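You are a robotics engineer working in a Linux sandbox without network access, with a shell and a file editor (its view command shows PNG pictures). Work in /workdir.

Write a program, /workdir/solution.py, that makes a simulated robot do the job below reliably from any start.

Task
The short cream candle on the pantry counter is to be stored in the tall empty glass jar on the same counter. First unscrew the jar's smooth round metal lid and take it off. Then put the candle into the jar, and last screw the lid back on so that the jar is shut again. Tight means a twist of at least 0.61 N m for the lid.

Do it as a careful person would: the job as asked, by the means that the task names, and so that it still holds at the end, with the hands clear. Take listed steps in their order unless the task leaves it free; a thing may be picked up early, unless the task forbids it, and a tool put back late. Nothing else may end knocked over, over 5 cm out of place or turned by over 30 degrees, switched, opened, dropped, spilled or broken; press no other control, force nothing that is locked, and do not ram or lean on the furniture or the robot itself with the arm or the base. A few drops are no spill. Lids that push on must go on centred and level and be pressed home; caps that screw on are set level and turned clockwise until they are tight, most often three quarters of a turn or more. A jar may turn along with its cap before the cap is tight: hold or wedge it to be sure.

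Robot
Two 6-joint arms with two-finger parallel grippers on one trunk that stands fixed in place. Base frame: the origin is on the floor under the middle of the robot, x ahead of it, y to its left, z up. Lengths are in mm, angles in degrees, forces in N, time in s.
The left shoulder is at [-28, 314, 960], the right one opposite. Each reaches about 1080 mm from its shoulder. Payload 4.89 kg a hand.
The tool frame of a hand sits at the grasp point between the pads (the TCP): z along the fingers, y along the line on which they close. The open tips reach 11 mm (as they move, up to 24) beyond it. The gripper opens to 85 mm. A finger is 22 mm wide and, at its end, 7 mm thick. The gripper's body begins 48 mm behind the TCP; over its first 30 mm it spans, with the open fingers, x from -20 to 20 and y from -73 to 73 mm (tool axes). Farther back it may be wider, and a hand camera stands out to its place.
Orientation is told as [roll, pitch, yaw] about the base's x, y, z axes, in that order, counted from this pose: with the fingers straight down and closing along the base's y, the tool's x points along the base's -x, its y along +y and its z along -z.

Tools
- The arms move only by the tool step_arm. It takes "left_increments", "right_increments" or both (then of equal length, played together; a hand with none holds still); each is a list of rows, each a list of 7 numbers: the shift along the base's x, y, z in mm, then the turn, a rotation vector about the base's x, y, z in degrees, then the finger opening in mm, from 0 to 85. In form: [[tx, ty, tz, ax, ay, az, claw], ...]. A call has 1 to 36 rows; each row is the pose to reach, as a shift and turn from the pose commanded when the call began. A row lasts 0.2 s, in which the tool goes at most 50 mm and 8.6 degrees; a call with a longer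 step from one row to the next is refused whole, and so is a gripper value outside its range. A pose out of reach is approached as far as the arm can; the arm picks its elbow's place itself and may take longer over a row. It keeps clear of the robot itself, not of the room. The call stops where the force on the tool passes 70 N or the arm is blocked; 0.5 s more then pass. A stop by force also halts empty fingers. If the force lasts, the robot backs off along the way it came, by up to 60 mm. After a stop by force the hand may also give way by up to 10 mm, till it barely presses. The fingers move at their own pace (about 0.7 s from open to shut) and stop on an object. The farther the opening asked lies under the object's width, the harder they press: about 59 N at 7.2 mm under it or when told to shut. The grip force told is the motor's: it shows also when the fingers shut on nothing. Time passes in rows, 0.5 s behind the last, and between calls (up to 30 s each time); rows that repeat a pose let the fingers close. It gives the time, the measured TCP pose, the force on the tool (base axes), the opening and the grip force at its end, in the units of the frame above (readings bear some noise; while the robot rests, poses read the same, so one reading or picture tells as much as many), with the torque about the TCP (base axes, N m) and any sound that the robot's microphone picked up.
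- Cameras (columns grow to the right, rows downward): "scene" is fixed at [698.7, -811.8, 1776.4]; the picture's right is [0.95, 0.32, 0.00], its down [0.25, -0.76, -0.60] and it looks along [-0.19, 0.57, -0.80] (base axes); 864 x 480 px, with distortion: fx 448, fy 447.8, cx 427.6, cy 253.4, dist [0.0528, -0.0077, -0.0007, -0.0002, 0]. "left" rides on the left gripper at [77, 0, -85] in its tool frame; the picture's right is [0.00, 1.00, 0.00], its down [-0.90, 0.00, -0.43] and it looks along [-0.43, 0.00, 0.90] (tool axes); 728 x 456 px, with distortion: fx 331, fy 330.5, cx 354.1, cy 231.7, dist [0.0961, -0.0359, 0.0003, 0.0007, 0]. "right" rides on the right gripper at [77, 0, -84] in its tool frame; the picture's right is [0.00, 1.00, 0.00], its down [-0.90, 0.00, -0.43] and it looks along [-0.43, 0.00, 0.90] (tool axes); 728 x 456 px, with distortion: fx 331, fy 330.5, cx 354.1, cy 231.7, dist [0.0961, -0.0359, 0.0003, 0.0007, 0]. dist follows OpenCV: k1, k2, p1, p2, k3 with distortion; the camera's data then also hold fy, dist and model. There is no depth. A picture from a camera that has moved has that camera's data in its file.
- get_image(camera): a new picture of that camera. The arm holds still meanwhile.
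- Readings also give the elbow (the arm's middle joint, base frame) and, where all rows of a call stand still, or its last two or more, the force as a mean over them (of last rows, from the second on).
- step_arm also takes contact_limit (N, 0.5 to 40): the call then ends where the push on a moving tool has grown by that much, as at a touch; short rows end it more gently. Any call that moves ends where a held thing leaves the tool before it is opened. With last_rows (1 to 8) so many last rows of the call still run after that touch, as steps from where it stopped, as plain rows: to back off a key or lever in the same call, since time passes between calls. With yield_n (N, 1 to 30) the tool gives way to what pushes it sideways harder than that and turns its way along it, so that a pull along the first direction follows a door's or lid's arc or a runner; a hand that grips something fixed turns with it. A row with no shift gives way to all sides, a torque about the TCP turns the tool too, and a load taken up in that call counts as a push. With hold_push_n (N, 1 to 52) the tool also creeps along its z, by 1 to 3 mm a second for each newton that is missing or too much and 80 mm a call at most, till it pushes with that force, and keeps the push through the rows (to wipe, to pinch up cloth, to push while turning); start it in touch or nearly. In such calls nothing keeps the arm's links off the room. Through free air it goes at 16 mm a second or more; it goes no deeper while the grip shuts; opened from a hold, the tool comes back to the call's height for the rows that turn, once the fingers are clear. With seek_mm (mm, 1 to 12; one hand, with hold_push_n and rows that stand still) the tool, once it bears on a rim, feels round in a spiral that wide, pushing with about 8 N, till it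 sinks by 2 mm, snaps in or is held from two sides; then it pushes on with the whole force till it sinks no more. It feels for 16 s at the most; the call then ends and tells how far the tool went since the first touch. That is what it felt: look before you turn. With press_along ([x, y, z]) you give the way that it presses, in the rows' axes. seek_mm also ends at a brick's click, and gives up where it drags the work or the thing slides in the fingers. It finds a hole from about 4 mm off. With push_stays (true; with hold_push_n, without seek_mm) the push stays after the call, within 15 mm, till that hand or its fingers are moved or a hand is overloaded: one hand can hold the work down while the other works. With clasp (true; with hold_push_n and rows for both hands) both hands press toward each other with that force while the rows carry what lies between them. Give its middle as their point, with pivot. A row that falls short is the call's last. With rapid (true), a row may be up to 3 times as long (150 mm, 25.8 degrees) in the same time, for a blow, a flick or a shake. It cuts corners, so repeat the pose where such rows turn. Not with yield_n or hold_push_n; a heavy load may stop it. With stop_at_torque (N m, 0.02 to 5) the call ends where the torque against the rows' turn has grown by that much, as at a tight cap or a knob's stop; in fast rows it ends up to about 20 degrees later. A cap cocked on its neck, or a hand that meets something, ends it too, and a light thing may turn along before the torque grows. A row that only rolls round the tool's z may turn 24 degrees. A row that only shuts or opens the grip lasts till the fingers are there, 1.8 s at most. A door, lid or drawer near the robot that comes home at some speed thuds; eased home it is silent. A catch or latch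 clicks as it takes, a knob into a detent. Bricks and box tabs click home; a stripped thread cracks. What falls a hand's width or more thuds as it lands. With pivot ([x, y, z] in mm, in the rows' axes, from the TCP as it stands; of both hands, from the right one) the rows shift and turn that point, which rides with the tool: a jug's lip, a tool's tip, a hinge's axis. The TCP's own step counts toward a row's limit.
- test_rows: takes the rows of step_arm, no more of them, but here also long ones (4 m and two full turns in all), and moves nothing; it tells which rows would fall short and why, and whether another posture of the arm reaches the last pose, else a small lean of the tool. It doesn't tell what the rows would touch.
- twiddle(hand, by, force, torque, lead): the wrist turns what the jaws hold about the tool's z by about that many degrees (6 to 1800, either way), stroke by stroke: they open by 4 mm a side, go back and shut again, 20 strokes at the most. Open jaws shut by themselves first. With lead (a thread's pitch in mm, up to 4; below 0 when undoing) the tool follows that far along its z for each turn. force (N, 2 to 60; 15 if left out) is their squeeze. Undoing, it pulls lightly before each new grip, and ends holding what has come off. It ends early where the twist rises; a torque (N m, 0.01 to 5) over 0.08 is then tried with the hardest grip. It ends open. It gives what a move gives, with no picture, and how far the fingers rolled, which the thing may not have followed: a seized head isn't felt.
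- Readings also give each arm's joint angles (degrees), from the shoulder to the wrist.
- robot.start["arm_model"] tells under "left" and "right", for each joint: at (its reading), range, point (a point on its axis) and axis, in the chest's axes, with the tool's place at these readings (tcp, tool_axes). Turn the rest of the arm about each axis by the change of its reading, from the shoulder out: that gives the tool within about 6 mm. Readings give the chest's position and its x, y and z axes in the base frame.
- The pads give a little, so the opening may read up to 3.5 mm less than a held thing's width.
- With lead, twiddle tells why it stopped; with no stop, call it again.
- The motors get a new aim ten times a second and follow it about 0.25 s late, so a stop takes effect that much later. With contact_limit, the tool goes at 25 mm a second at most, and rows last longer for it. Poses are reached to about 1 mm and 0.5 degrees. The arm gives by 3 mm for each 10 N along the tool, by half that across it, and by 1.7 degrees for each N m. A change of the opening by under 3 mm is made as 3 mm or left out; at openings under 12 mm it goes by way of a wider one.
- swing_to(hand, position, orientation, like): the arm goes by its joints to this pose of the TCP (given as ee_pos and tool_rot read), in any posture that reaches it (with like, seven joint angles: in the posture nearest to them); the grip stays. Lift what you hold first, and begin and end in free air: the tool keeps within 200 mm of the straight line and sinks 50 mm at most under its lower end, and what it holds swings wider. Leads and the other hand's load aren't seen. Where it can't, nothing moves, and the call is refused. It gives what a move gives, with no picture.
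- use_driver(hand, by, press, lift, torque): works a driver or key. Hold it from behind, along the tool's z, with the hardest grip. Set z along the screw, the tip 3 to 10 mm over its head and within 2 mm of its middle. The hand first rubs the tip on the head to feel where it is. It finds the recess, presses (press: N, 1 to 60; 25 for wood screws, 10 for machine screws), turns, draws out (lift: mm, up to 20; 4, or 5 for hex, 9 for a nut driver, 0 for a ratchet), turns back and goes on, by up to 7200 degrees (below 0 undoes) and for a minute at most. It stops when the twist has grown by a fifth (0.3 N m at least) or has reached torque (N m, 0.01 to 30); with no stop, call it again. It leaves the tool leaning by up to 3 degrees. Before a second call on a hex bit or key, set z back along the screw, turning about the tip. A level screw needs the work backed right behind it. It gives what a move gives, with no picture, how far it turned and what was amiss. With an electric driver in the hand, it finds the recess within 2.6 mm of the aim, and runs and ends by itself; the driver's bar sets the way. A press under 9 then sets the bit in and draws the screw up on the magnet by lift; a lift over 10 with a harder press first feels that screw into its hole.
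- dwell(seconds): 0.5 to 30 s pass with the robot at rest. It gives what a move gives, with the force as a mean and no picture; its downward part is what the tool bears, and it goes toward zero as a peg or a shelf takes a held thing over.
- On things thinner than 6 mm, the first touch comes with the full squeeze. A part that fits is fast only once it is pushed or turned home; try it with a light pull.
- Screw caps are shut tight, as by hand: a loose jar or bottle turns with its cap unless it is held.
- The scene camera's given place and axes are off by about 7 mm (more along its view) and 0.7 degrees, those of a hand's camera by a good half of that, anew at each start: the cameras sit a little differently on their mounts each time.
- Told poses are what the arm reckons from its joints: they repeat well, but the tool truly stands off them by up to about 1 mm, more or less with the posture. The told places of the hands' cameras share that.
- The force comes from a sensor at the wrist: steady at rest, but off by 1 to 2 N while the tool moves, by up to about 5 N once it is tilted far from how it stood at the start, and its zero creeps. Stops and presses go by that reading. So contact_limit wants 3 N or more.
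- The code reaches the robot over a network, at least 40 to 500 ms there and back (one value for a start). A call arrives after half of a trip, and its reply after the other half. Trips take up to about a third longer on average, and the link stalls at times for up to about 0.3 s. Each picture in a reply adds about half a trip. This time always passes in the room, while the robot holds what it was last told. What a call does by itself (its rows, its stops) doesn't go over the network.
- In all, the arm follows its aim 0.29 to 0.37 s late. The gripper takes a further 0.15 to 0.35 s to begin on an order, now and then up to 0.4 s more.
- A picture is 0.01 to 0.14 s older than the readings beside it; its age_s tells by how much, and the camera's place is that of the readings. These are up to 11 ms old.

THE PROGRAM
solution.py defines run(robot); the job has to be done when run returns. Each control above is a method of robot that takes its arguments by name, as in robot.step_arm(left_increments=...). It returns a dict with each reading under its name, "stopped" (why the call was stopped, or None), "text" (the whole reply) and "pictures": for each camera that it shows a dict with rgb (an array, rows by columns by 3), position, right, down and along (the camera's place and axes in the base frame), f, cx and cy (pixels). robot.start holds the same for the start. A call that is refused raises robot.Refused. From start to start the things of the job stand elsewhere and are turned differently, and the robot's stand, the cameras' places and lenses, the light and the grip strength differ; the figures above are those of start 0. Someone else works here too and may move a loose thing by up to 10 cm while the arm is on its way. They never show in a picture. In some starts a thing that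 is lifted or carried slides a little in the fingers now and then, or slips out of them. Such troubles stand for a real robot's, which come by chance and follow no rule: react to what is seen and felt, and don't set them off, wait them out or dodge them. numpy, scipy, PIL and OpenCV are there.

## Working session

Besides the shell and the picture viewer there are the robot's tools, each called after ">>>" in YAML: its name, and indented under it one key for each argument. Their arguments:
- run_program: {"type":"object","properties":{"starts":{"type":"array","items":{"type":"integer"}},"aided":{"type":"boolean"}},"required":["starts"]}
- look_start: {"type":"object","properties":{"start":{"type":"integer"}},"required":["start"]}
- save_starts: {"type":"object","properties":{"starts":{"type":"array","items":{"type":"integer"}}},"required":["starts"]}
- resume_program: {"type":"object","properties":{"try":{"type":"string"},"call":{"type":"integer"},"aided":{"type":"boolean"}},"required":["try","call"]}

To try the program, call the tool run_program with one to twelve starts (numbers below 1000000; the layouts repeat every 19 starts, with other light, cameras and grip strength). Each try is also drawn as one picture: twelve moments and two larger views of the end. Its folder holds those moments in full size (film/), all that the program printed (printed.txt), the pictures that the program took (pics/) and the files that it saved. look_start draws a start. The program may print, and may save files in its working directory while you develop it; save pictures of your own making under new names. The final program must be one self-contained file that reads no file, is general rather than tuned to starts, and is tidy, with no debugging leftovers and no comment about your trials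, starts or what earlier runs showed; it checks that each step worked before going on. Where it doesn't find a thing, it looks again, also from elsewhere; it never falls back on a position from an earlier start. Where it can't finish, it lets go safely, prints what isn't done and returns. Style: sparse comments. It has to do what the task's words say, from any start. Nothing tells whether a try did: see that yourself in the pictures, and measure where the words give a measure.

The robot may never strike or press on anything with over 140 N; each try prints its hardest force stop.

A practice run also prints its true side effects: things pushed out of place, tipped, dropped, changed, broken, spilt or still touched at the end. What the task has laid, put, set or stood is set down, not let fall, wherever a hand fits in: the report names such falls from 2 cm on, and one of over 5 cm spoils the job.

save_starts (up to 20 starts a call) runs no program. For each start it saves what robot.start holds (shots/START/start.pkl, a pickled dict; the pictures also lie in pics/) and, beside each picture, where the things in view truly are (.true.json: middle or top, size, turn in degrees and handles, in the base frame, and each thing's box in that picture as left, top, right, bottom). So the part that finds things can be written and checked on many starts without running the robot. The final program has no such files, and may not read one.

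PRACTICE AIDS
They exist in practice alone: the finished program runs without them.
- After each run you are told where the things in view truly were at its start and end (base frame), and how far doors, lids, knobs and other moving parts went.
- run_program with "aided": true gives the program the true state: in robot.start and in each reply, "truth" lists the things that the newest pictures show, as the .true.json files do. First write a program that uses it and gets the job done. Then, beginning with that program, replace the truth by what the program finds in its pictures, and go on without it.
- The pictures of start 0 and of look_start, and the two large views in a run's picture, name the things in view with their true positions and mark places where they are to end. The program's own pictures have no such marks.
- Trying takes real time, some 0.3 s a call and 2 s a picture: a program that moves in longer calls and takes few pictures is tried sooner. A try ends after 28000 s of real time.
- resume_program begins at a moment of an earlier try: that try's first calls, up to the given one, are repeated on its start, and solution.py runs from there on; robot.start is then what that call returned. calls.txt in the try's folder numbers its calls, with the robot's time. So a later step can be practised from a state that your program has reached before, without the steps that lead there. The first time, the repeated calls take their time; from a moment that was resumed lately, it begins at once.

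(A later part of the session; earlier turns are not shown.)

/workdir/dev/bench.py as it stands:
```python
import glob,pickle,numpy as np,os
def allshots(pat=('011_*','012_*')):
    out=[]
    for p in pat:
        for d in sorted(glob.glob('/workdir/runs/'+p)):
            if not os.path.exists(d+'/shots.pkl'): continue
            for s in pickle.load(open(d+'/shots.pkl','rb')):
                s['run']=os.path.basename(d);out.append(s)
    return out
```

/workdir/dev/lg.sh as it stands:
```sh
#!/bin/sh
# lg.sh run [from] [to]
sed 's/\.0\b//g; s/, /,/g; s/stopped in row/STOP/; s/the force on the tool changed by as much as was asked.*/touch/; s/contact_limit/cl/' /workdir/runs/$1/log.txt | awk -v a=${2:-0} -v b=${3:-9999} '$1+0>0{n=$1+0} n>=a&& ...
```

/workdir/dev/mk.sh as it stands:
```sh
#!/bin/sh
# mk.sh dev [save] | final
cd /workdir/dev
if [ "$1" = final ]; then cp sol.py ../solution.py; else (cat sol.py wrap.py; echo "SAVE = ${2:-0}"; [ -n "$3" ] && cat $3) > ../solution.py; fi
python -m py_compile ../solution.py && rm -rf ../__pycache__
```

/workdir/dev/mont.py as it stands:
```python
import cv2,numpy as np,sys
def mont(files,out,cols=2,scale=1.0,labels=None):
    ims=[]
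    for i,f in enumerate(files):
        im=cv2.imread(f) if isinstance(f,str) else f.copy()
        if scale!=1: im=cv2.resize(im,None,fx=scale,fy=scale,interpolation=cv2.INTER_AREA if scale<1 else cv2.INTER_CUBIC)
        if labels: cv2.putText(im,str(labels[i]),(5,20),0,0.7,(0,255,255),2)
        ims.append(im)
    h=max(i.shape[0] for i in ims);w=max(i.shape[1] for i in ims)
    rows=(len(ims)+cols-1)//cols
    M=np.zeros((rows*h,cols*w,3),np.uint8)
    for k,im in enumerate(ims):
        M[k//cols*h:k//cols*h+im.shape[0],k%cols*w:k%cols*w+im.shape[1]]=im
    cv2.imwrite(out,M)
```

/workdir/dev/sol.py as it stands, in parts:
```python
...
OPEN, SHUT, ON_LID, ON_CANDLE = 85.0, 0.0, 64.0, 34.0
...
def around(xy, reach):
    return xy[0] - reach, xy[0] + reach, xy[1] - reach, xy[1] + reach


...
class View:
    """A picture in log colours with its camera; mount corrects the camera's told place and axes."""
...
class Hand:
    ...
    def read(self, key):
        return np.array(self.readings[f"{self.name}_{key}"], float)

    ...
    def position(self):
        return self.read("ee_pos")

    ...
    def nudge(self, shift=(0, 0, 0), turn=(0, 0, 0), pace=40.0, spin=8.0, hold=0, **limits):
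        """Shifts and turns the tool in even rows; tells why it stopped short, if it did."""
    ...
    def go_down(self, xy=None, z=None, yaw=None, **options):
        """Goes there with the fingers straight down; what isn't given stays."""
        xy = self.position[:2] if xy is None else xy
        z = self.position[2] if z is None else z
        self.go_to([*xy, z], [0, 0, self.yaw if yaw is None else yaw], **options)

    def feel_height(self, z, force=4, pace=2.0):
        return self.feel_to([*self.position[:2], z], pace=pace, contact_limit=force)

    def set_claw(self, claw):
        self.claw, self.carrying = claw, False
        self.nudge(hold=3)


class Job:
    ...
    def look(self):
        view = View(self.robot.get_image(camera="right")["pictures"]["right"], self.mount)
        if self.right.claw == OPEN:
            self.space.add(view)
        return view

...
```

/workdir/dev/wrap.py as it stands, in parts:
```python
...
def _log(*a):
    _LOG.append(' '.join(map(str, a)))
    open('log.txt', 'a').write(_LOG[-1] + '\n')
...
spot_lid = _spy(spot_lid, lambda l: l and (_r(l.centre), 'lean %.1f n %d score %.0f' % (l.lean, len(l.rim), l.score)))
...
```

```bash
cd /workdir/dev; ./lg.sh 014_start43 84 200 200; cd ../runs; for r in 014_*; do echo $r $(grep -c . $r/log.txt) $(grep -E "stopped|heard" $r/log.txt | grep -vE "changed by as much|torque grew" | cut -d' ' -f1-3 | tr '\n' ';'); done
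```

```text
84 R take>line_up  t159 [746,-256.4,1084.9] [0.2,-0.1,0.3] F [-0.8,0.7,0.8] Mz 0 w 85.2 0.1  
85 PIC 17 take>line_up j[673,-76,962]/99/0 l[745,-256,882]/-6/0 c[676,-75,905]/101/0
     = spot_lid ([746.3,-256.4,884.1],'lean 1.7 n 86 score 80')
86 R take>line_up  t160 [746.3,-255.8,1084.6] [-0.3,0.1,0.3] F [-0.4,0.4,0.5] Mz 0.01 w 85.2 0  
87 R take>line_up  t161 [746.7,-256.9,1085.1] [0.2,-0.2,-0.2] F [-0.2,0.2,0.6] Mz 0 w 85.2 0.1  
88 R take>line_up {'cl': 8} t169 [746.8,-256.6,917.1] [0.2,-0.1,-0.2] F [-0.3,0.5,0] Mz 0.01 w 85.2 0.1  
89 PIC 18 take>line_up j[673,-76,962]/99/0 l[745,-256,882]/-6/0 c[676,-75,905]/101/0
     = spot_lid ([745.8,-255.8,887.5],'lean 1.1 n 89 score 84')
90 R shut_jar>take  t170 [746.1,-256.2,917] [0.2,-0.1,-0.2] F [-0.5,0.6,-0.2] Mz 0.01 w 85.2 0  
91 R shut_jar>take {'cl': 5} t172 [745.5,-256.1,894.5] [0.2,-0.1,-0.2] F [-0.2,0.2,0.6] Mz 0.03 w 85.2 0  
92 R shut_jar>take  t174 [745.7,-256.1,894.7] [-0.3,0,-0.2] F [0.4,0.2,2.6] Mz 0.02 w 66.8 17.1  
93 R shut_jar>seat_lid  t177 [745.4,-255.9,1084.9] [0.2,-0.2,-0.2] F [-0.5,0.7,-0.2] Mz -0.02 w 66.8 17.5  
94 R shut_jar>seat_lid  t178 [745.4,-255.9,1139.8] [-0.2,0,-0.2] F [-0.6,0.9,-0.3] Mz -0.01 w 66.8 17  
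95 R shut_jar>seat_lid  t181 [674.5,-75.7,1139.7] [0.3,0.3,85.1] F [-0.4,-0.7,0.3] Mz 0 w 66.8 17.6  
96 R shut_jar>seat_lid  t183 [675.7,-76.4,1102.3] [0.1,-0.2,85] F [-0.1,0.7,0.9] Mz 0.01 w 66.8 17.4  
97 PIC 19 shut_jar>seat_lid j[673,-76,962]/99/0 l[676,-77,1089]/79/0 c[676,-75,905]/101/0
     = spot_lid ([675.8,-75.7,1094.5],'lean 0.7 n 81 score 76')
98 R shut_jar>seat_lid  t185 [674.6,-76.5,1076.2] [0.1,-0.2,85] F [-0.8,0.5,0.4] Mz 0.01 w 66.8 17.4  
99 R shut_jar>seat_lid {'cl': 4} t188 [674.4,-76.7,1068.2] [0.1,-0.2,85] F [-0.5,0,0.7] Mz 0.01 w 66.8 17.5 STOP 12 (right hand): touch
100 R shut_jar>seat_lid  t189 [674.4,-76.6,1068.2] [0.1,-0.2,85] F [-0.6,-0.1,0.5] Mz 0.01 w 85.2 0.1  
101 R shut_jar  t191 [674.1,-76.6,1084.9] [-0.4,0,85] F [0.1,0.4,-0.1] Mz -0.02 w 85.2 0.1  
102 R shut_jar  t192 [675.6,-76.1,1084.4] [0.1,-0.2,85] F [-0.7,0.4,0.2] Mz -0.02 w 85.2 0.1  
103 PIC 20 shut_jar j[673,-76,962]/99/0 l[666,-77,1052]/72/16 c[676,-75,905]/101/0
     = spot_lid ([664.8,-78.3,1058.1],'lean 12.8 n 58 score 53')
104 R screw_down>grip_lid_on_jar  t193 [674.8,-75.6,1084.2] [0.3,0.2,85] F [-0.6,0.5,-0.3] Mz -0.01 w 85.2 0.1  
105 R screw_down>grip_lid_on_jar {'cl': 8} t195 [674.8,-75.5,1062.8] [0.3,0.2,85] F [-0.5,-0.3,0.7] Mz 0.02 w 85.2 0  
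106 R screw_down>grip_lid_on_jar  t198 [661,-73.2,1074.5] [3.9,0.2,85.2] F [-43.6,2.2,27.4] Mz -0.14 w 24.4 48.2  
107 R let_go  t201 [674.4,-75.6,1062.7] [0.2,0.4,85.1] F [-0.9,0.1,0.2] Mz 0.01 w 85.2 0.1  
108 L let_go>release_jar  t203 [674.1,-76.5,975.1] [-92.9,89.8,52] F [-0.2,2.4,-1.4] Mz -0.36 w 85.2 0.3  
109 L let_go>release_jar  t206 [616.2,-35.5,975.5] [-54,89.9,91] F [-0.4,2.1,-0.2] Mz -0.28 w 85.2 0.1  ['heard: thud,thud']
110 L let_go>release_jar  t207 [494.2,49.7,975.2] [-48.2,89.9,96.8] F [-0.3,2.4,0.1] Mz -0.3 w 85.2 0  
111 R let_go  t208 [674.7,-75.2,1084.8] [0,-0.1,85.1] F [-1,0.4,0] Mz -0.01 w 85.2 0  
112 R let_go  t210 [674.7,-75.3,1140.2] [0,-0.1,85.1] F [-1,-0.1,-0.7] Mz -0.02 w 85.2 0.1  
113 R let_go  t213 [539.6,-420,1200.1] [0,-0.3,-0.2] F [-0.3,0.7,-0.3] Mz 0 w 85.2 0  
114 R let_go  t214 [540.8,-420.3,1199.9] [-0.3,0.4,-0.2] F [-0.7,0.3,-0.3] Mz -0.01 w 85.2 0  
014_start38 173 84 R store_candle;
014_start40 163 75 R store_candle;
014_start41 164 75 R store_candle;
014_start42 158 72 R store_candle;
014_start43 143 73 R store_candle;109 L let_go>release_jar;
014_start44 159 73 R store_candle;
014_start45 205 75 R store_candle;
014_start46 163 75 R store_candle;
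014_start47 159 73 R store_candle;
```

```bash
cd /workdir/dev; ./lg.sh 014_start43 11 30 200 | grep -E "=|PIC"; cat > t10.py <<'E'
from bench import *
from sol import *
from mont import mont
S=allshots(('014_start43',))
mont([S[i]['pic']['rgb'][...,::-1] for i in(3,4,5,10,19,20)],'m.jpg',2,1,[3,4,5,10,19,20])
for i in (3,4,5,6,10):
    v=View(S[i]['pic'],np.zeros(6));print(i,v.position.round(1),v.axes[2].round(3))
E
python t10.py
```

```text
11 PIC 2 find_jar>survey j[673,-76,962]/98/0 l[673,-76,1045]/98/0 c[654,-388,901]/98/0
     = spot_lid None
     = spot_lid ([678.2,-76.2,1041.8],'lean 2 n 81 score 74')
     = spot_lid ([679.6,-78.2,1041.2],'lean 1.3 n 90 score 84')
14 PIC 3 find_jar>measure_jar j[673,-76,962]/98/0 l[673,-76,1045]/98/0 c[654,-388,901]/98/0
     = spot_lid ([679.2,-76.2,1044],'lean 1.2 n 84 score 78')
16 PIC 4 find_jar>measure_jar j[673,-76,962]/98/0 l[673,-76,1045]/98/0 c[654,-388,901]/98/0
     = spot_lid ([673.5,-70.3,1044.7],'lean 0.9 n 86 score 81')
18 PIC 5 find_jar>measure_jar j[673,-76,962]/98/0 l[673,-76,1045]/98/0 c[654,-388,901]/98/0
     = spot_lid ([679.3,-76.1,1044.6],'lean 1.7 n 86 score 77')
     = fit_mount ([-0.8,-2.5,-7.7,0.2,-0.3,-0.2],np.float64(0.28))
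19 PIC 6 hold_jar j[673,-76,962]/98/0 l[673,-76,1045]/98/0 c[654,-388,901]/98/0
     = spot_lid ([674.1,-76.3,1050.6],'lean 1.5 n 85 score 76')
23 PIC 7 try_holding_jar>jar_stays j[673,-76,962]/98/0 l[673,-76,1045]/98/0 c[654,-388,901]/98/0
     = spot_lid ([674.4,-76.1,1050.3],'lean 1.6 n 80 score 71')
25 PIC 8 try_holding_jar>jar_stays j[673,-76,962]/98/0 l[673,-76,1045]/98/0 c[654,-388,901]/98/0
     = spot_lid ([674.3,-76,1050.5],'lean 1.7 n 82 score 73')
27 PIC 9 try_holding_jar>jar_stays j[673,-76,962]/98/0 l[673,-76,1045]/98/0 c[654,-388,901]/98/0
     = spot_lid ([674.5,-76.1,1050.2],'lean 1.7 n 85 score 76')
29 PIC 10 hold_jar>try_holding_jar j[673,-76,962]/99/0 l[673,-76,1046]/99/0 c[654,-388,901]/98/0
     = spot_lid ([674.9,-75.9,1050.3],'lean 1.6 n 83 score 74')
     = spot_candle [(0.66,[653,-390])]
     = spot_candle [(0.63,[652,-389])]
     = spot_candle []
     = spot_candle []
     = spot_candle [(0.16,[714,-178])]
     = spot_candle []
3 [ 602.2  -77.2 1206.5] [ 0.43  -0.001 -0.903]
4 [ 672.  -152.6 1163.7] [ 0.035  0.426 -0.904]
5 [ 596.1  -69.  1164.7] [ 0.429 -0.005 -0.903]
6 [ 596.1  -69.1 1164.7] [ 0.429 -0.005 -0.903]
10 [ 596.5  -75.8 1164.1] [ 0.432  0.003 -0.902]
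```

View /workdir/dev/m.jpg

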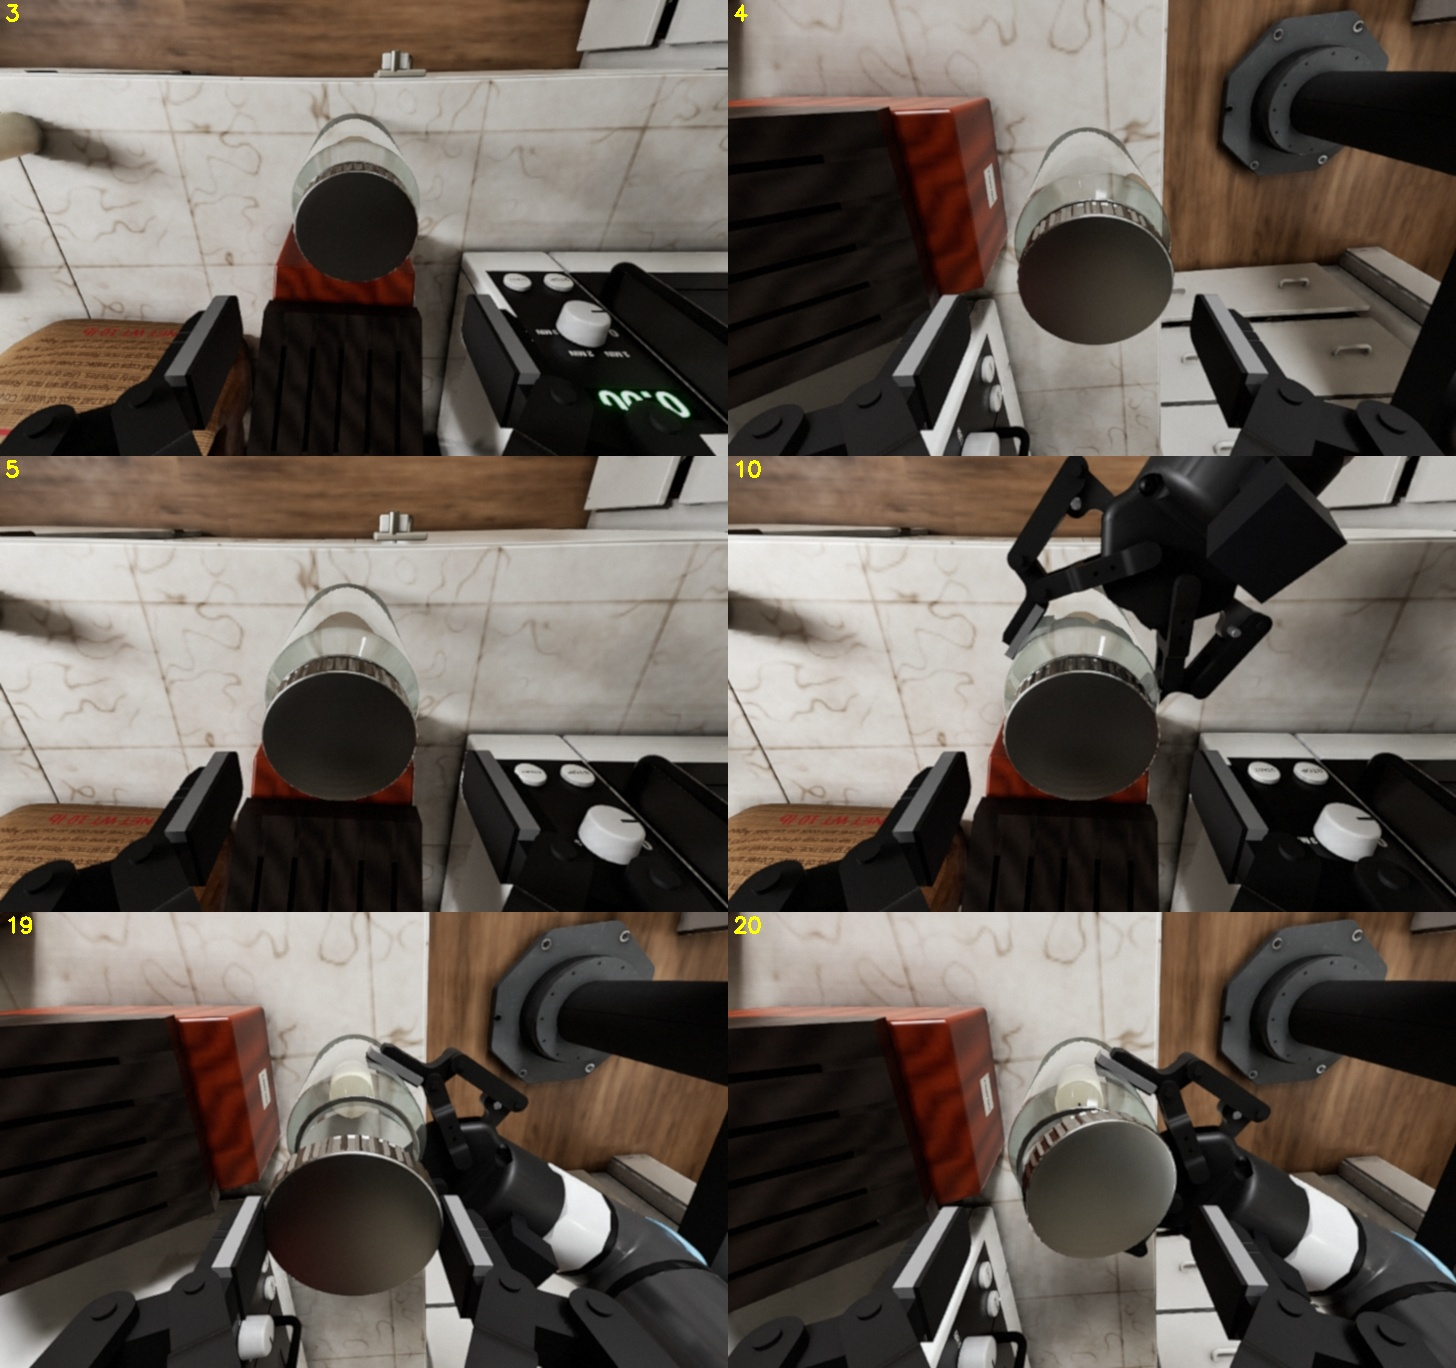

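```bash
cd /workdir/dev; ./lg.sh 014_start45 76 118 150 | grep -E "PIC|=|STOP"; echo; cd ../runs; for r in 014_*; do echo $r; grep -A1 -E "PIC.*(seat_lid)" $r/log.txt | cut -c1-120 | sed 's/.*j\[/j[/; s/ c\[.*//' | tr '\n' ' '; grep -E "seat_lid.*contact" $r/log.txt | grep -oE "t[0-9]+ \[[^]]*\]"; done
```

```text
81 PIC 15 store_candle>candle_in_jar j[695,-251,962]/-153/0 l[742,-371,882]/102/0 c[697,-250,905]/-167/0
     = spot_candle [(0.62,[695,-250])]
85 PIC 16 take>search j[695,-251,962]/-153/0 l[742,-371,882]/102/0 c[697,-250,905]/-167/0
     = spot_lid ([742.5,-371.3,887.9],'lean 1.8 n 85 score 79')
87 PIC 17 take>line_up j[695,-251,962]/-153/0 l[742,-371,882]/102/0 c[697,-250,905]/-167/0
     = spot_lid ([742.6,-371.7,886.2],'lean 2.8 n 84 score 78')
91 PIC 18 take>line_up j[695,-251,962]/-153/0 l[742,-371,882]/102/0 c[697,-250,905]/-167/0
     = spot_lid ([742.6,-371.4,888.9],'lean 0.8 n 90 score 83')
99 PIC 19 shut_jar>seat_lid j[695,-251,962]/-153/0 l[695,-251,1104]/-146/0 c[697,-250,905]/-167/0
     = spot_lid None
     = parking_place (array([ 773.02194561,-351.08716944]),np.float64(0))
104 PIC 20 seat_lid>park_lid j[695,-251,962]/-153/0 l[773,-351,1097]/129/0 c[697,-250,905]/-167/0
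     = spot_candle [(0.27,[862,-428]),(0.16,[862,-273])]
108 R park_lid>set_down {'cl': 4} t228 [773.4,-351.2,893.1] [0,-0.5,0.2] F [-0.5,0.6,0.3] Mz 0 w 66 18.2 STOP 12 (right hand): touch
116 PIC 21 shut_jar j[695,-251,962]/-153/0 l[777,-352,882]/130/0 c[697,-250,905]/-167/0
     = spot_lid None

014_start38
j[659, -181, 962]/99.0/0 l[659, -181, 1093]/84.0/0      = spot_lid ([659.0, -180.6, 1099.6], 'lean 0.8 n 84 score 79') t238 [659.0, -180.8, 1058.2]
014_start40
j[653, -257, 962]/-88.0/0 l[653, -257, 1089]/-179.0/0      = spot_lid ([652.6, -256.7, 1095.2], 'lean 0.8 n 80 score 73') t238 [652.7, -256.2, 1060.8]
014_start41
j[695, -237, 962]/-20.0/0 l[696, -237, 1090]/-40.0/0      = spot_lid ([695.6, -236.5, 1096.5], 'lean 0.3 n 79 score 73') t206 [695.5, -237.2, 1060.8]
014_start42
j[656, 8, 962]/-111.0/0 l[657, 7, 1089]/-133.0/0      = spot_lid ([656.9, 6.7, 1096.2], 'lean 0.2 n 80 score 74') t215 [656.4, 6.2, 1061.1]
014_start43
j[673, -76, 962]/99.0/0 l[676, -77, 1089]/79.0/0      = spot_lid ([675.8, -75.7, 1094.5], 'lean 0.7 n 81 score 76') t188 [674.4, -76.7, 1068.2]
014_start44
j[672, 94, 962]/80.0/0 l[673, 94, 1090]/60.0/0      = spot_lid ([673.9, 94.6, 1095.8], 'lean 0.4 n 83 score 73') t196 [673.2, 93.0, 1061.0]
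014_start45
j[695, -251, 962]/-153.0/0 l[695, -251, 1104]/-146.0/0      = spot_lid None -- j[695, -251, 962]/-153.0/0 l[773, -351, 1097]/129.0/0      = spot_candle [(0.27, [862.0, -428.0]), (0.16, [862.0, -273.0])] -- j[695, -251, 962]/-153.0/0 l[696, -252, 1093]/-146.0/0      = spot_lid ([696.0, -251.7, 1100.1], 'lean 0.4 n 87 score 81') t286 [695.0, -250.9, 1057.5]
014_start46
j[714, -228, 962]/50.0/0 l[714, -228, 1089]/30.0/0      = spot_lid ([714.3, -228.1, 1095.8], 'lean 0.7 n 82 score 76') t199 [713.3, -226.8, 1068.4]
014_start47
j[659, -55, 962]/-50.0/0 l[661, -55, 1089]/-69.0/0      = spot_lid ([661.1, -54.5, 1094.1], 'lean 0.8 n 81 score 77') t195 [659.2, -55.2, 1068.1]
```

```bash
cd /workdir/dev; sed -n '96,101p' ../runs/014_start43/calls.txt | cut -c1-150; cat > x1.py <<'E'

def _run(robot):
    job = Job(robot); h = job.right; h.claw = ON_LID; job.left.claw = 0
    J = np.array([673.0, -76.0])
    for off in ((1.6, -0.5), (-2.5, 0), (0, 3), (3, 3), (0, -2), (0, 0), (1, 0)):
        h.go_down(z=1076, pace=5)
        h.go_down(J + off, 1074)
        h.feel_height(1056, pace=1)
        if h.position[2] > 1064:
            h.nudge(hold=1, hold_push_n=8, seek_mm=5)
            h.nudge(hold=1)
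        job.look()
        _log('  ', off, h.read('ft_torque'))
E
./mk.sh dev 0 x1.py
```

```text
96 182.7 s step_arm
97 182.8 s get_image
98 184.6 s step_arm
99 187.5 s step_arm
100 189.4 s step_arm
101 190.6 s step_arm
```

>>> resume_program:
  try: "014_start43"
  call: 98
  aided: true

```text
start 43: the program ran to its end; ended at 258 s after 38 calls; force stops 0; side effects: spare jar is still touched; spare jar/cap is still touched; picture: runs/015_start43/film.png
truly, at the start (base frame, mm): empty jar middle [673.0, -76.0, 962.0], turned 98.0 degrees; candle middle [654.0, -388.0, 901.0], turned 98.0 degrees; lid middle [673.0, -76.0, 1045.0], turned 98.0 degrees
truly, at the end (base frame, mm): empty jar middle [672.0, -76.0, 962.0], turned 100.0 degrees; candle middle [676.0, -75.0, 905.0], turned 102.0 degrees; lid middle [674.0, -77.0, 1054.0], turned 85.0 degrees; slotted wooden block middle [837.0, -90.0, 975.0], turned -94.0 degrees; microwave start button middle [776.0, 76.0, 949.0], slid to -0.0 (shut 0.0, open 3.0); microwave timer dial middle [769.0, 94.0, 1012.0], turned to 0.0 degrees (shut 0.0, open 180.0); microwave stop button middle [776.0, 113.0, 949.0], slid to -0.0 (shut 0.0, open 3.0); baking cupboard latch middle [595.0, -18.0, 733.0], turned to -0.0 degrees (shut 0.0, open 90.0); microwave middle [937.0, 263.0, 989.0], turned -90.0 degrees; rice sack middle [962.0, -344.0, 1034.0], turned -96.0 degrees; microwave door middle [788.0, 305.0, 987.0], turned to 0.0 degrees (shut 0.0, open 95.0); microwave plug middle [1122.0, -15.0, 930.0], turned -90.0 degrees
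truly, parts that move: microwave door turns from 0 (shut) to 95 (open) degrees: 0 at the start, 0 to 0 on the way, 0 at the end; microwave timer dial turns from 0 (shut) to 180 (open) degrees: 0 at the start, 0 to 0 on the way, 0 at the end; microwave stop button slides from 0 (shut) to 3 (open) mm: -0 at the start, -0 to -0 on the way, -0 at the end; microwave start button slides from 0 (shut) to 3 (open) mm: -0 at the start, -0 to -0 on the way, -0 at the end; baking cupboard latch turns from 0 (shut) to 90 (open) degrees: -0 at the start, -0 to -0 on the way, -0 at the end
```

```bash
cd /workdir/dev; ./lg.sh 015_start43 0 99 330 | grep -vE "^[0-9]+ R +t[0-9]+ \[[0-9.,-]*,107[0-9.]*\]" | sed 's/ c\[.*//'
```

```text
3 R  {'cl': 4} t189 [674.7,-76.4,1068.4] [0.3,0.2,85] F [-0.5,0.5,1.2] Mz 0.02 w 66.8 17.6 STOP 10 (right hand): touch
4 R  {'hold_push_n': 8,'seek_mm': 5} t193 [673.1,-75.8,1061.2] [-0.1,0.2,85] F [-0.2,-0.1,1] Mz 0.02 w 66.8 17 STOP 2 (right hand): it sank and bears again,or is held from two sides; the commanded pose is now the measured one ['the right tool went since the first touch: [-1.4,0.7,-7.1]']
5 R   t194 [673,-75.7,1061.2] [-0.2,0.2,84.9] F [0,0,0.4] Mz 0 w 66.8 17.3  
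6 PIC 0  j[673,-76,962]/99/0 l[673,-76,1049]/79/0
   (1.6,-0.5) [-0.01 -0.06  0.  ]
9 R  {'cl': 4} t199 [670.5,-75.7,1068.7] [0,0.1,84.9] F [-0.3,0.3,0.5] Mz 0.01 w 66.8 16.9 STOP 9 (right hand): touch
10 R  {'hold_push_n': 8,'seek_mm': 5} t206 [672.5,-74.6,1061.2] [-0.3,0.8,84.9] F [-0.7,0.6,1] Mz 0.08 w 66.8 16.5 STOP 2 (right hand): it sank and bears again,or is held from two sides; the commanded pose is now the measured one ['the right tool went since the first touch: [1.8,1,-7.5]']
11 R   t207 [672.5,-74.6,1061.2] [-0.2,0.8,84.9] F [-0.1,0.4,0.5] Mz 0.05 w 66.8 16.9  
12 PIC 1  j[672,-76,962]/99/0 l[672,-75,1049]/81/0
   (-2.5,0) [-0.11 -0.09  0.05]
15 R  {'cl': 4} t212 [673.5,-73,1068.4] [0,0.2,84.9] F [-0.4,0.1,0.4] Mz 0.02 w 66.8 17 STOP 9 (right hand): touch
16 R  {'hold_push_n': 8,'seek_mm': 5} t216 [672.5,-72.6,1061.1] [0.5,0.7,84.8] F [-1,0.5,2.4] Mz 0 w 66.4 15.3 STOP 2 (right hand): it sank and bears again,or is held from two sides; the commanded pose is now the measured one ['the right tool went since the first touch: [-0.8,0.2,-7.2]']
17 R   t217 [672.5,-72.6,1061.1] [0.5,0.7,84.8] F [-0.8,0.2,1.1] Mz 0.01 w 66.4 15.8  
18 PIC 2  j[672,-76,962]/100/0 l[672,-73,1052]/82/9
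   (0,3) [-0.06 -0.12  0.01]
21 R  {'cl': 4} t223 [676.3,-72.5,1067.7] [-0.2,-0.1,84.8] F [0.3,0.2,1.1] Mz 0.01 w 66.4 15.8 STOP 10 (right hand): touch
22 R  {'hold_push_n': 8,'seek_mm': 5} t233 [673,-72.3,1060.4] [1.1,0.2,85.3] F [-1,0,1.2] Mz 0.02 w 66.4 16.6 STOP 2 (right hand): it sank and bears again,or is held from two sides; the commanded pose is now the measured one ['the right tool went since the first touch: [-3.1,0,-6.4]']
23 R   t234 [673,-72.3,1060.4] [1.1,0.2,85.3] F [-0.6,0.1,0.5] Mz 0.02 w 66.4 17  
24 PIC 3  j[672,-76,962]/100/0 l[673,-73,1052]/83/8
   (3,3) [-0.03 -0.07  0.02]
27 R  {'cl': 4} t240 [673.4,-77.6,1068.4] [-0.1,0.1,85.3] F [-0.2,0.7,0.8] Mz 0.02 w 66.4 17.3 STOP 10 (right hand): touch
28 R  {'hold_push_n': 8,'seek_mm': 5} t243 [674.1,-78.7,1060.9] [0.7,-1.5,85.1] F [-1.1,0.7,1.1] Mz -0.01 w 66.4 16.1 STOP 2 (right hand): it sank and bears again,or is held from two sides; the commanded pose is now the measured one ['the right tool went since the first touch: [0.4,-0.9,-5.3]']
29 R   t244 [673.9,-78.5,1061] [0.7,-1.4,85.1] F [-0.6,0.7,0.8] Mz 0 w 66.4 16.7  
30 PIC 4  j[672,-76,962]/100/0 l[674,-79,1054]/85/8
   (0,-2) [-0.12 -0.08  0.  ]
33 R  {'cl': 4} t251 [673.5,-75.8,1059.8] [0.1,0,85.2] F [-0.5,0.3,0.8] Mz 0.02 w 66.4 16.4 STOP 18 (right hand): touch
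34 PIC 5  j[672,-76,962]/100/0 l[674,-77,1053]/85/7
   (0,0) [-0.06 -0.09  0.02]
37 R  {'cl': 4} t258 [674,-75.8,1061.1] [0.1,0,85.2] F [-0.3,0.6,1.9] Mz 0.02 w 66.4 16.2 STOP 16 (right hand): touch
38 PIC 6  j[672,-76,962]/100/0 l[674,-77,1054]/85/7
   (1,0) [-0.12  0.01  0.02]
```

```bash
cd /workdir/dev; cat > x1.py <<'E'

def _run(robot):
    job = Job(robot); h = job.right; job.left.claw = 0
    h.set_claw(SHUT)
    J = np.array([673.0, -76.0])
    for off in ((0, 0), (0.7, 0), (-0.7, 0), (0, 0.7), (0, -0.7), (0, 1.5), (0, -1.5), (1.5, 1.5), (-1.5, -1.5), (0, 3), (0, -3), (0, 0)):
        h.go_down(z=1075, pace=5)
        for k in range(4):
            miss = J + off - h.position[:2]
            if np.linalg.norm(miss) < 0.3: break
            h.nudge([*miss, 0], hold=1)
        p = h.position
        h.feel_height(1056, force=3, pace=1)
        q = h.position
        if h.position[2] > 1064:
            h.nudge(hold=1, hold_push_n=6, seek_mm=4)
        v = job.look()
        l = spot_lid(v, (1050,), around(J, 40))
        _log('  @', off, k, (p[:2] - J).round(1), q[2], (h.position - [*J, 0]).round(1), 'lean', l and round(l.lean, 1), robot.T['lid']['centre'], robot.T['lid']['tilt'], robot.T['empty jar']['centre'], h.readings['time_s'])
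E
./mk.sh dev 0 x1.py
```

```text
(no output)
```

>>> resume_program:
  try: "014_start43"
  call: 98
  aided: true

```text
start 43: the program ran to its end; ended at 324 s after 74 calls; force stops 0; side effects: spare jar is still touched; spare jar/cap is still touched; picture: runs/016_start43/film.png
truly, at the start (base frame, mm): empty jar middle [673.0, -76.0, 962.0], turned 98.0 degrees; candle middle [654.0, -388.0, 901.0], turned 98.0 degrees; lid middle [673.0, -76.0, 1045.0], turned 98.0 degrees
truly, at the end (base frame, mm): empty jar middle [670.0, -73.0, 962.0], turned 100.0 degrees; candle middle [671.0, -71.0, 905.0], turned 102.0 degrees; lid middle [670.0, -73.0, 1049.0], turned 80.0 degrees; slotted wooden block middle [837.0, -90.0, 975.0], turned -94.0 degrees; microwave timer dial middle [769.0, 94.0, 1012.0], turned to 0.0 degrees (shut 0.0, open 180.0); microwave stop button middle [776.0, 113.0, 949.0], slid to -0.0 (shut 0.0, open 3.0); baking cupboard latch middle [595.0, -18.0, 733.0], turned to -0.0 degrees (shut 0.0, open 90.0); microwave middle [937.0, 263.0, 989.0], turned -90.0 degrees; microwave door middle [788.0, 305.0, 987.0], turned to 0.0 degrees (shut 0.0, open 95.0); rice sack middle [962.0, -344.0, 1034.0], turned -96.0 degrees
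truly, parts that move: microwave start button slides from 0 (shut) to 3 (open) mm: -0 at the start, -0 to -0 on the way, -0 at the end; microwave timer dial turns from 0 (shut) to 180 (open) degrees: 0 at the start, 0 to 0 on the way, 0 at the end; microwave stop button slides from 0 (shut) to 3 (open) mm: -0 at the start, -0 to -0 on the way, -0 at the end; baking cupboard latch turns from 0 (shut) to 90 (open) degrees: -0 at the start, -0 to -0 on the way, -0 at the end; microwave door turns from 0 (shut) to 95 (open) degrees: 0 at the start, 0 to 0 on the way, 0 at the end
```

```bash
cd /workdir/dev; grep "@" ../runs/016_start43/log.txt
```

```text
  @ (0, 0) 1 [-0.2  0.1] 1061.3 [0.0000e+00 3.0000e-01 1.0613e+03] lean 0.5 [673.0, -76.0, 1049.0] 0 [673.0, -76.0, 962.0] 192.5
  @ (0.7, 0) 1 [ 0.7 -0.1] 1061.6 [ 9.0000e-01 -2.0000e-01  1.0616e+03] lean 0.7 [674.0, -76.0, 1049.0] 0 [673.0, -76.0, 962.0] 199.1
  @ (-0.7, 0) 3 [-0.6 -0.3] 1069.3 [1.0000e-01 9.0000e-01 1.0614e+03] lean 0.6 [673.0, -76.0, 1049.0] 0 [673.0, -76.0, 962.0] 212.5
  @ (0, 0.7) 0 [0.2 0.7] 1061.4 [-4.0000e-01  8.0000e-01  1.0614e+03] lean 0.4 [673.0, -75.0, 1049.0] 0 [672.0, -75.0, 962.0] 218.1
  @ (0, -0.7) 3 [ 0.1 -0.9] 1069.2 [-4.0000e-01  1.0000e+00  1.0614e+03] lean 0.8 [673.0, -75.0, 1049.0] 0 [672.0, -75.0, 962.0] 229.8
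  @ (0, 1.5) 3 [0.1 1.7] 1069.1 [-9.0000e-01  1.2000e+00  1.0615e+03] lean 0.4 [672.0, -75.0, 1049.0] 0 [672.0, -75.0, 962.0] 241.1
  @ (0, -1.5) 3 [-0.7 -2. ] 1068.9 [-7.0000e-01  5.0000e-01  1.0616e+03] lean 0.6 [672.0, -75.0, 1049.0] 0 [672.0, -75.0, 962.0] 254.3
  @ (1.5, 1.5) 1 [1.5 1.4] 1069.0 [-1.4000e+00  7.0000e-01  1.0615e+03] lean 0.5 [671.0, -75.0, 1049.0] 0 [671.0, -75.0, 962.0] 265.1
  @ (-1.5, -1.5) 1 [-1.4 -1.3] 1069.1 [-1.0000e+00  6.0000e-01  1.0615e+03] lean 0.4 [672.0, -75.0, 1049.0] 1 [671.0, -75.0, 962.0] 274.9
  @ (0, 3) 2 [0.2 3.2] 1069.1 [  -2.     1.3 1061.5] lean 0.3 [671.0, -75.0, 1049.0] 0 [671.0, -74.0, 962.0] 286.8
  @ (0, -3) 3 [ 0.4 -2.9] 1069.1 [  -3.2    1.9 1061.3] lean 0.2 [670.0, -74.0, 1049.0] 0 [670.0, -74.0, 962.0] 309.0
  @ (0, 0) 3 [0.1 0.3] 1068.8 [  -3.1    2.3 1061.3] lean 0.3 [670.0, -73.0, 1049.0] 0 [670.0, -73.0, 962.0] 324.3
```

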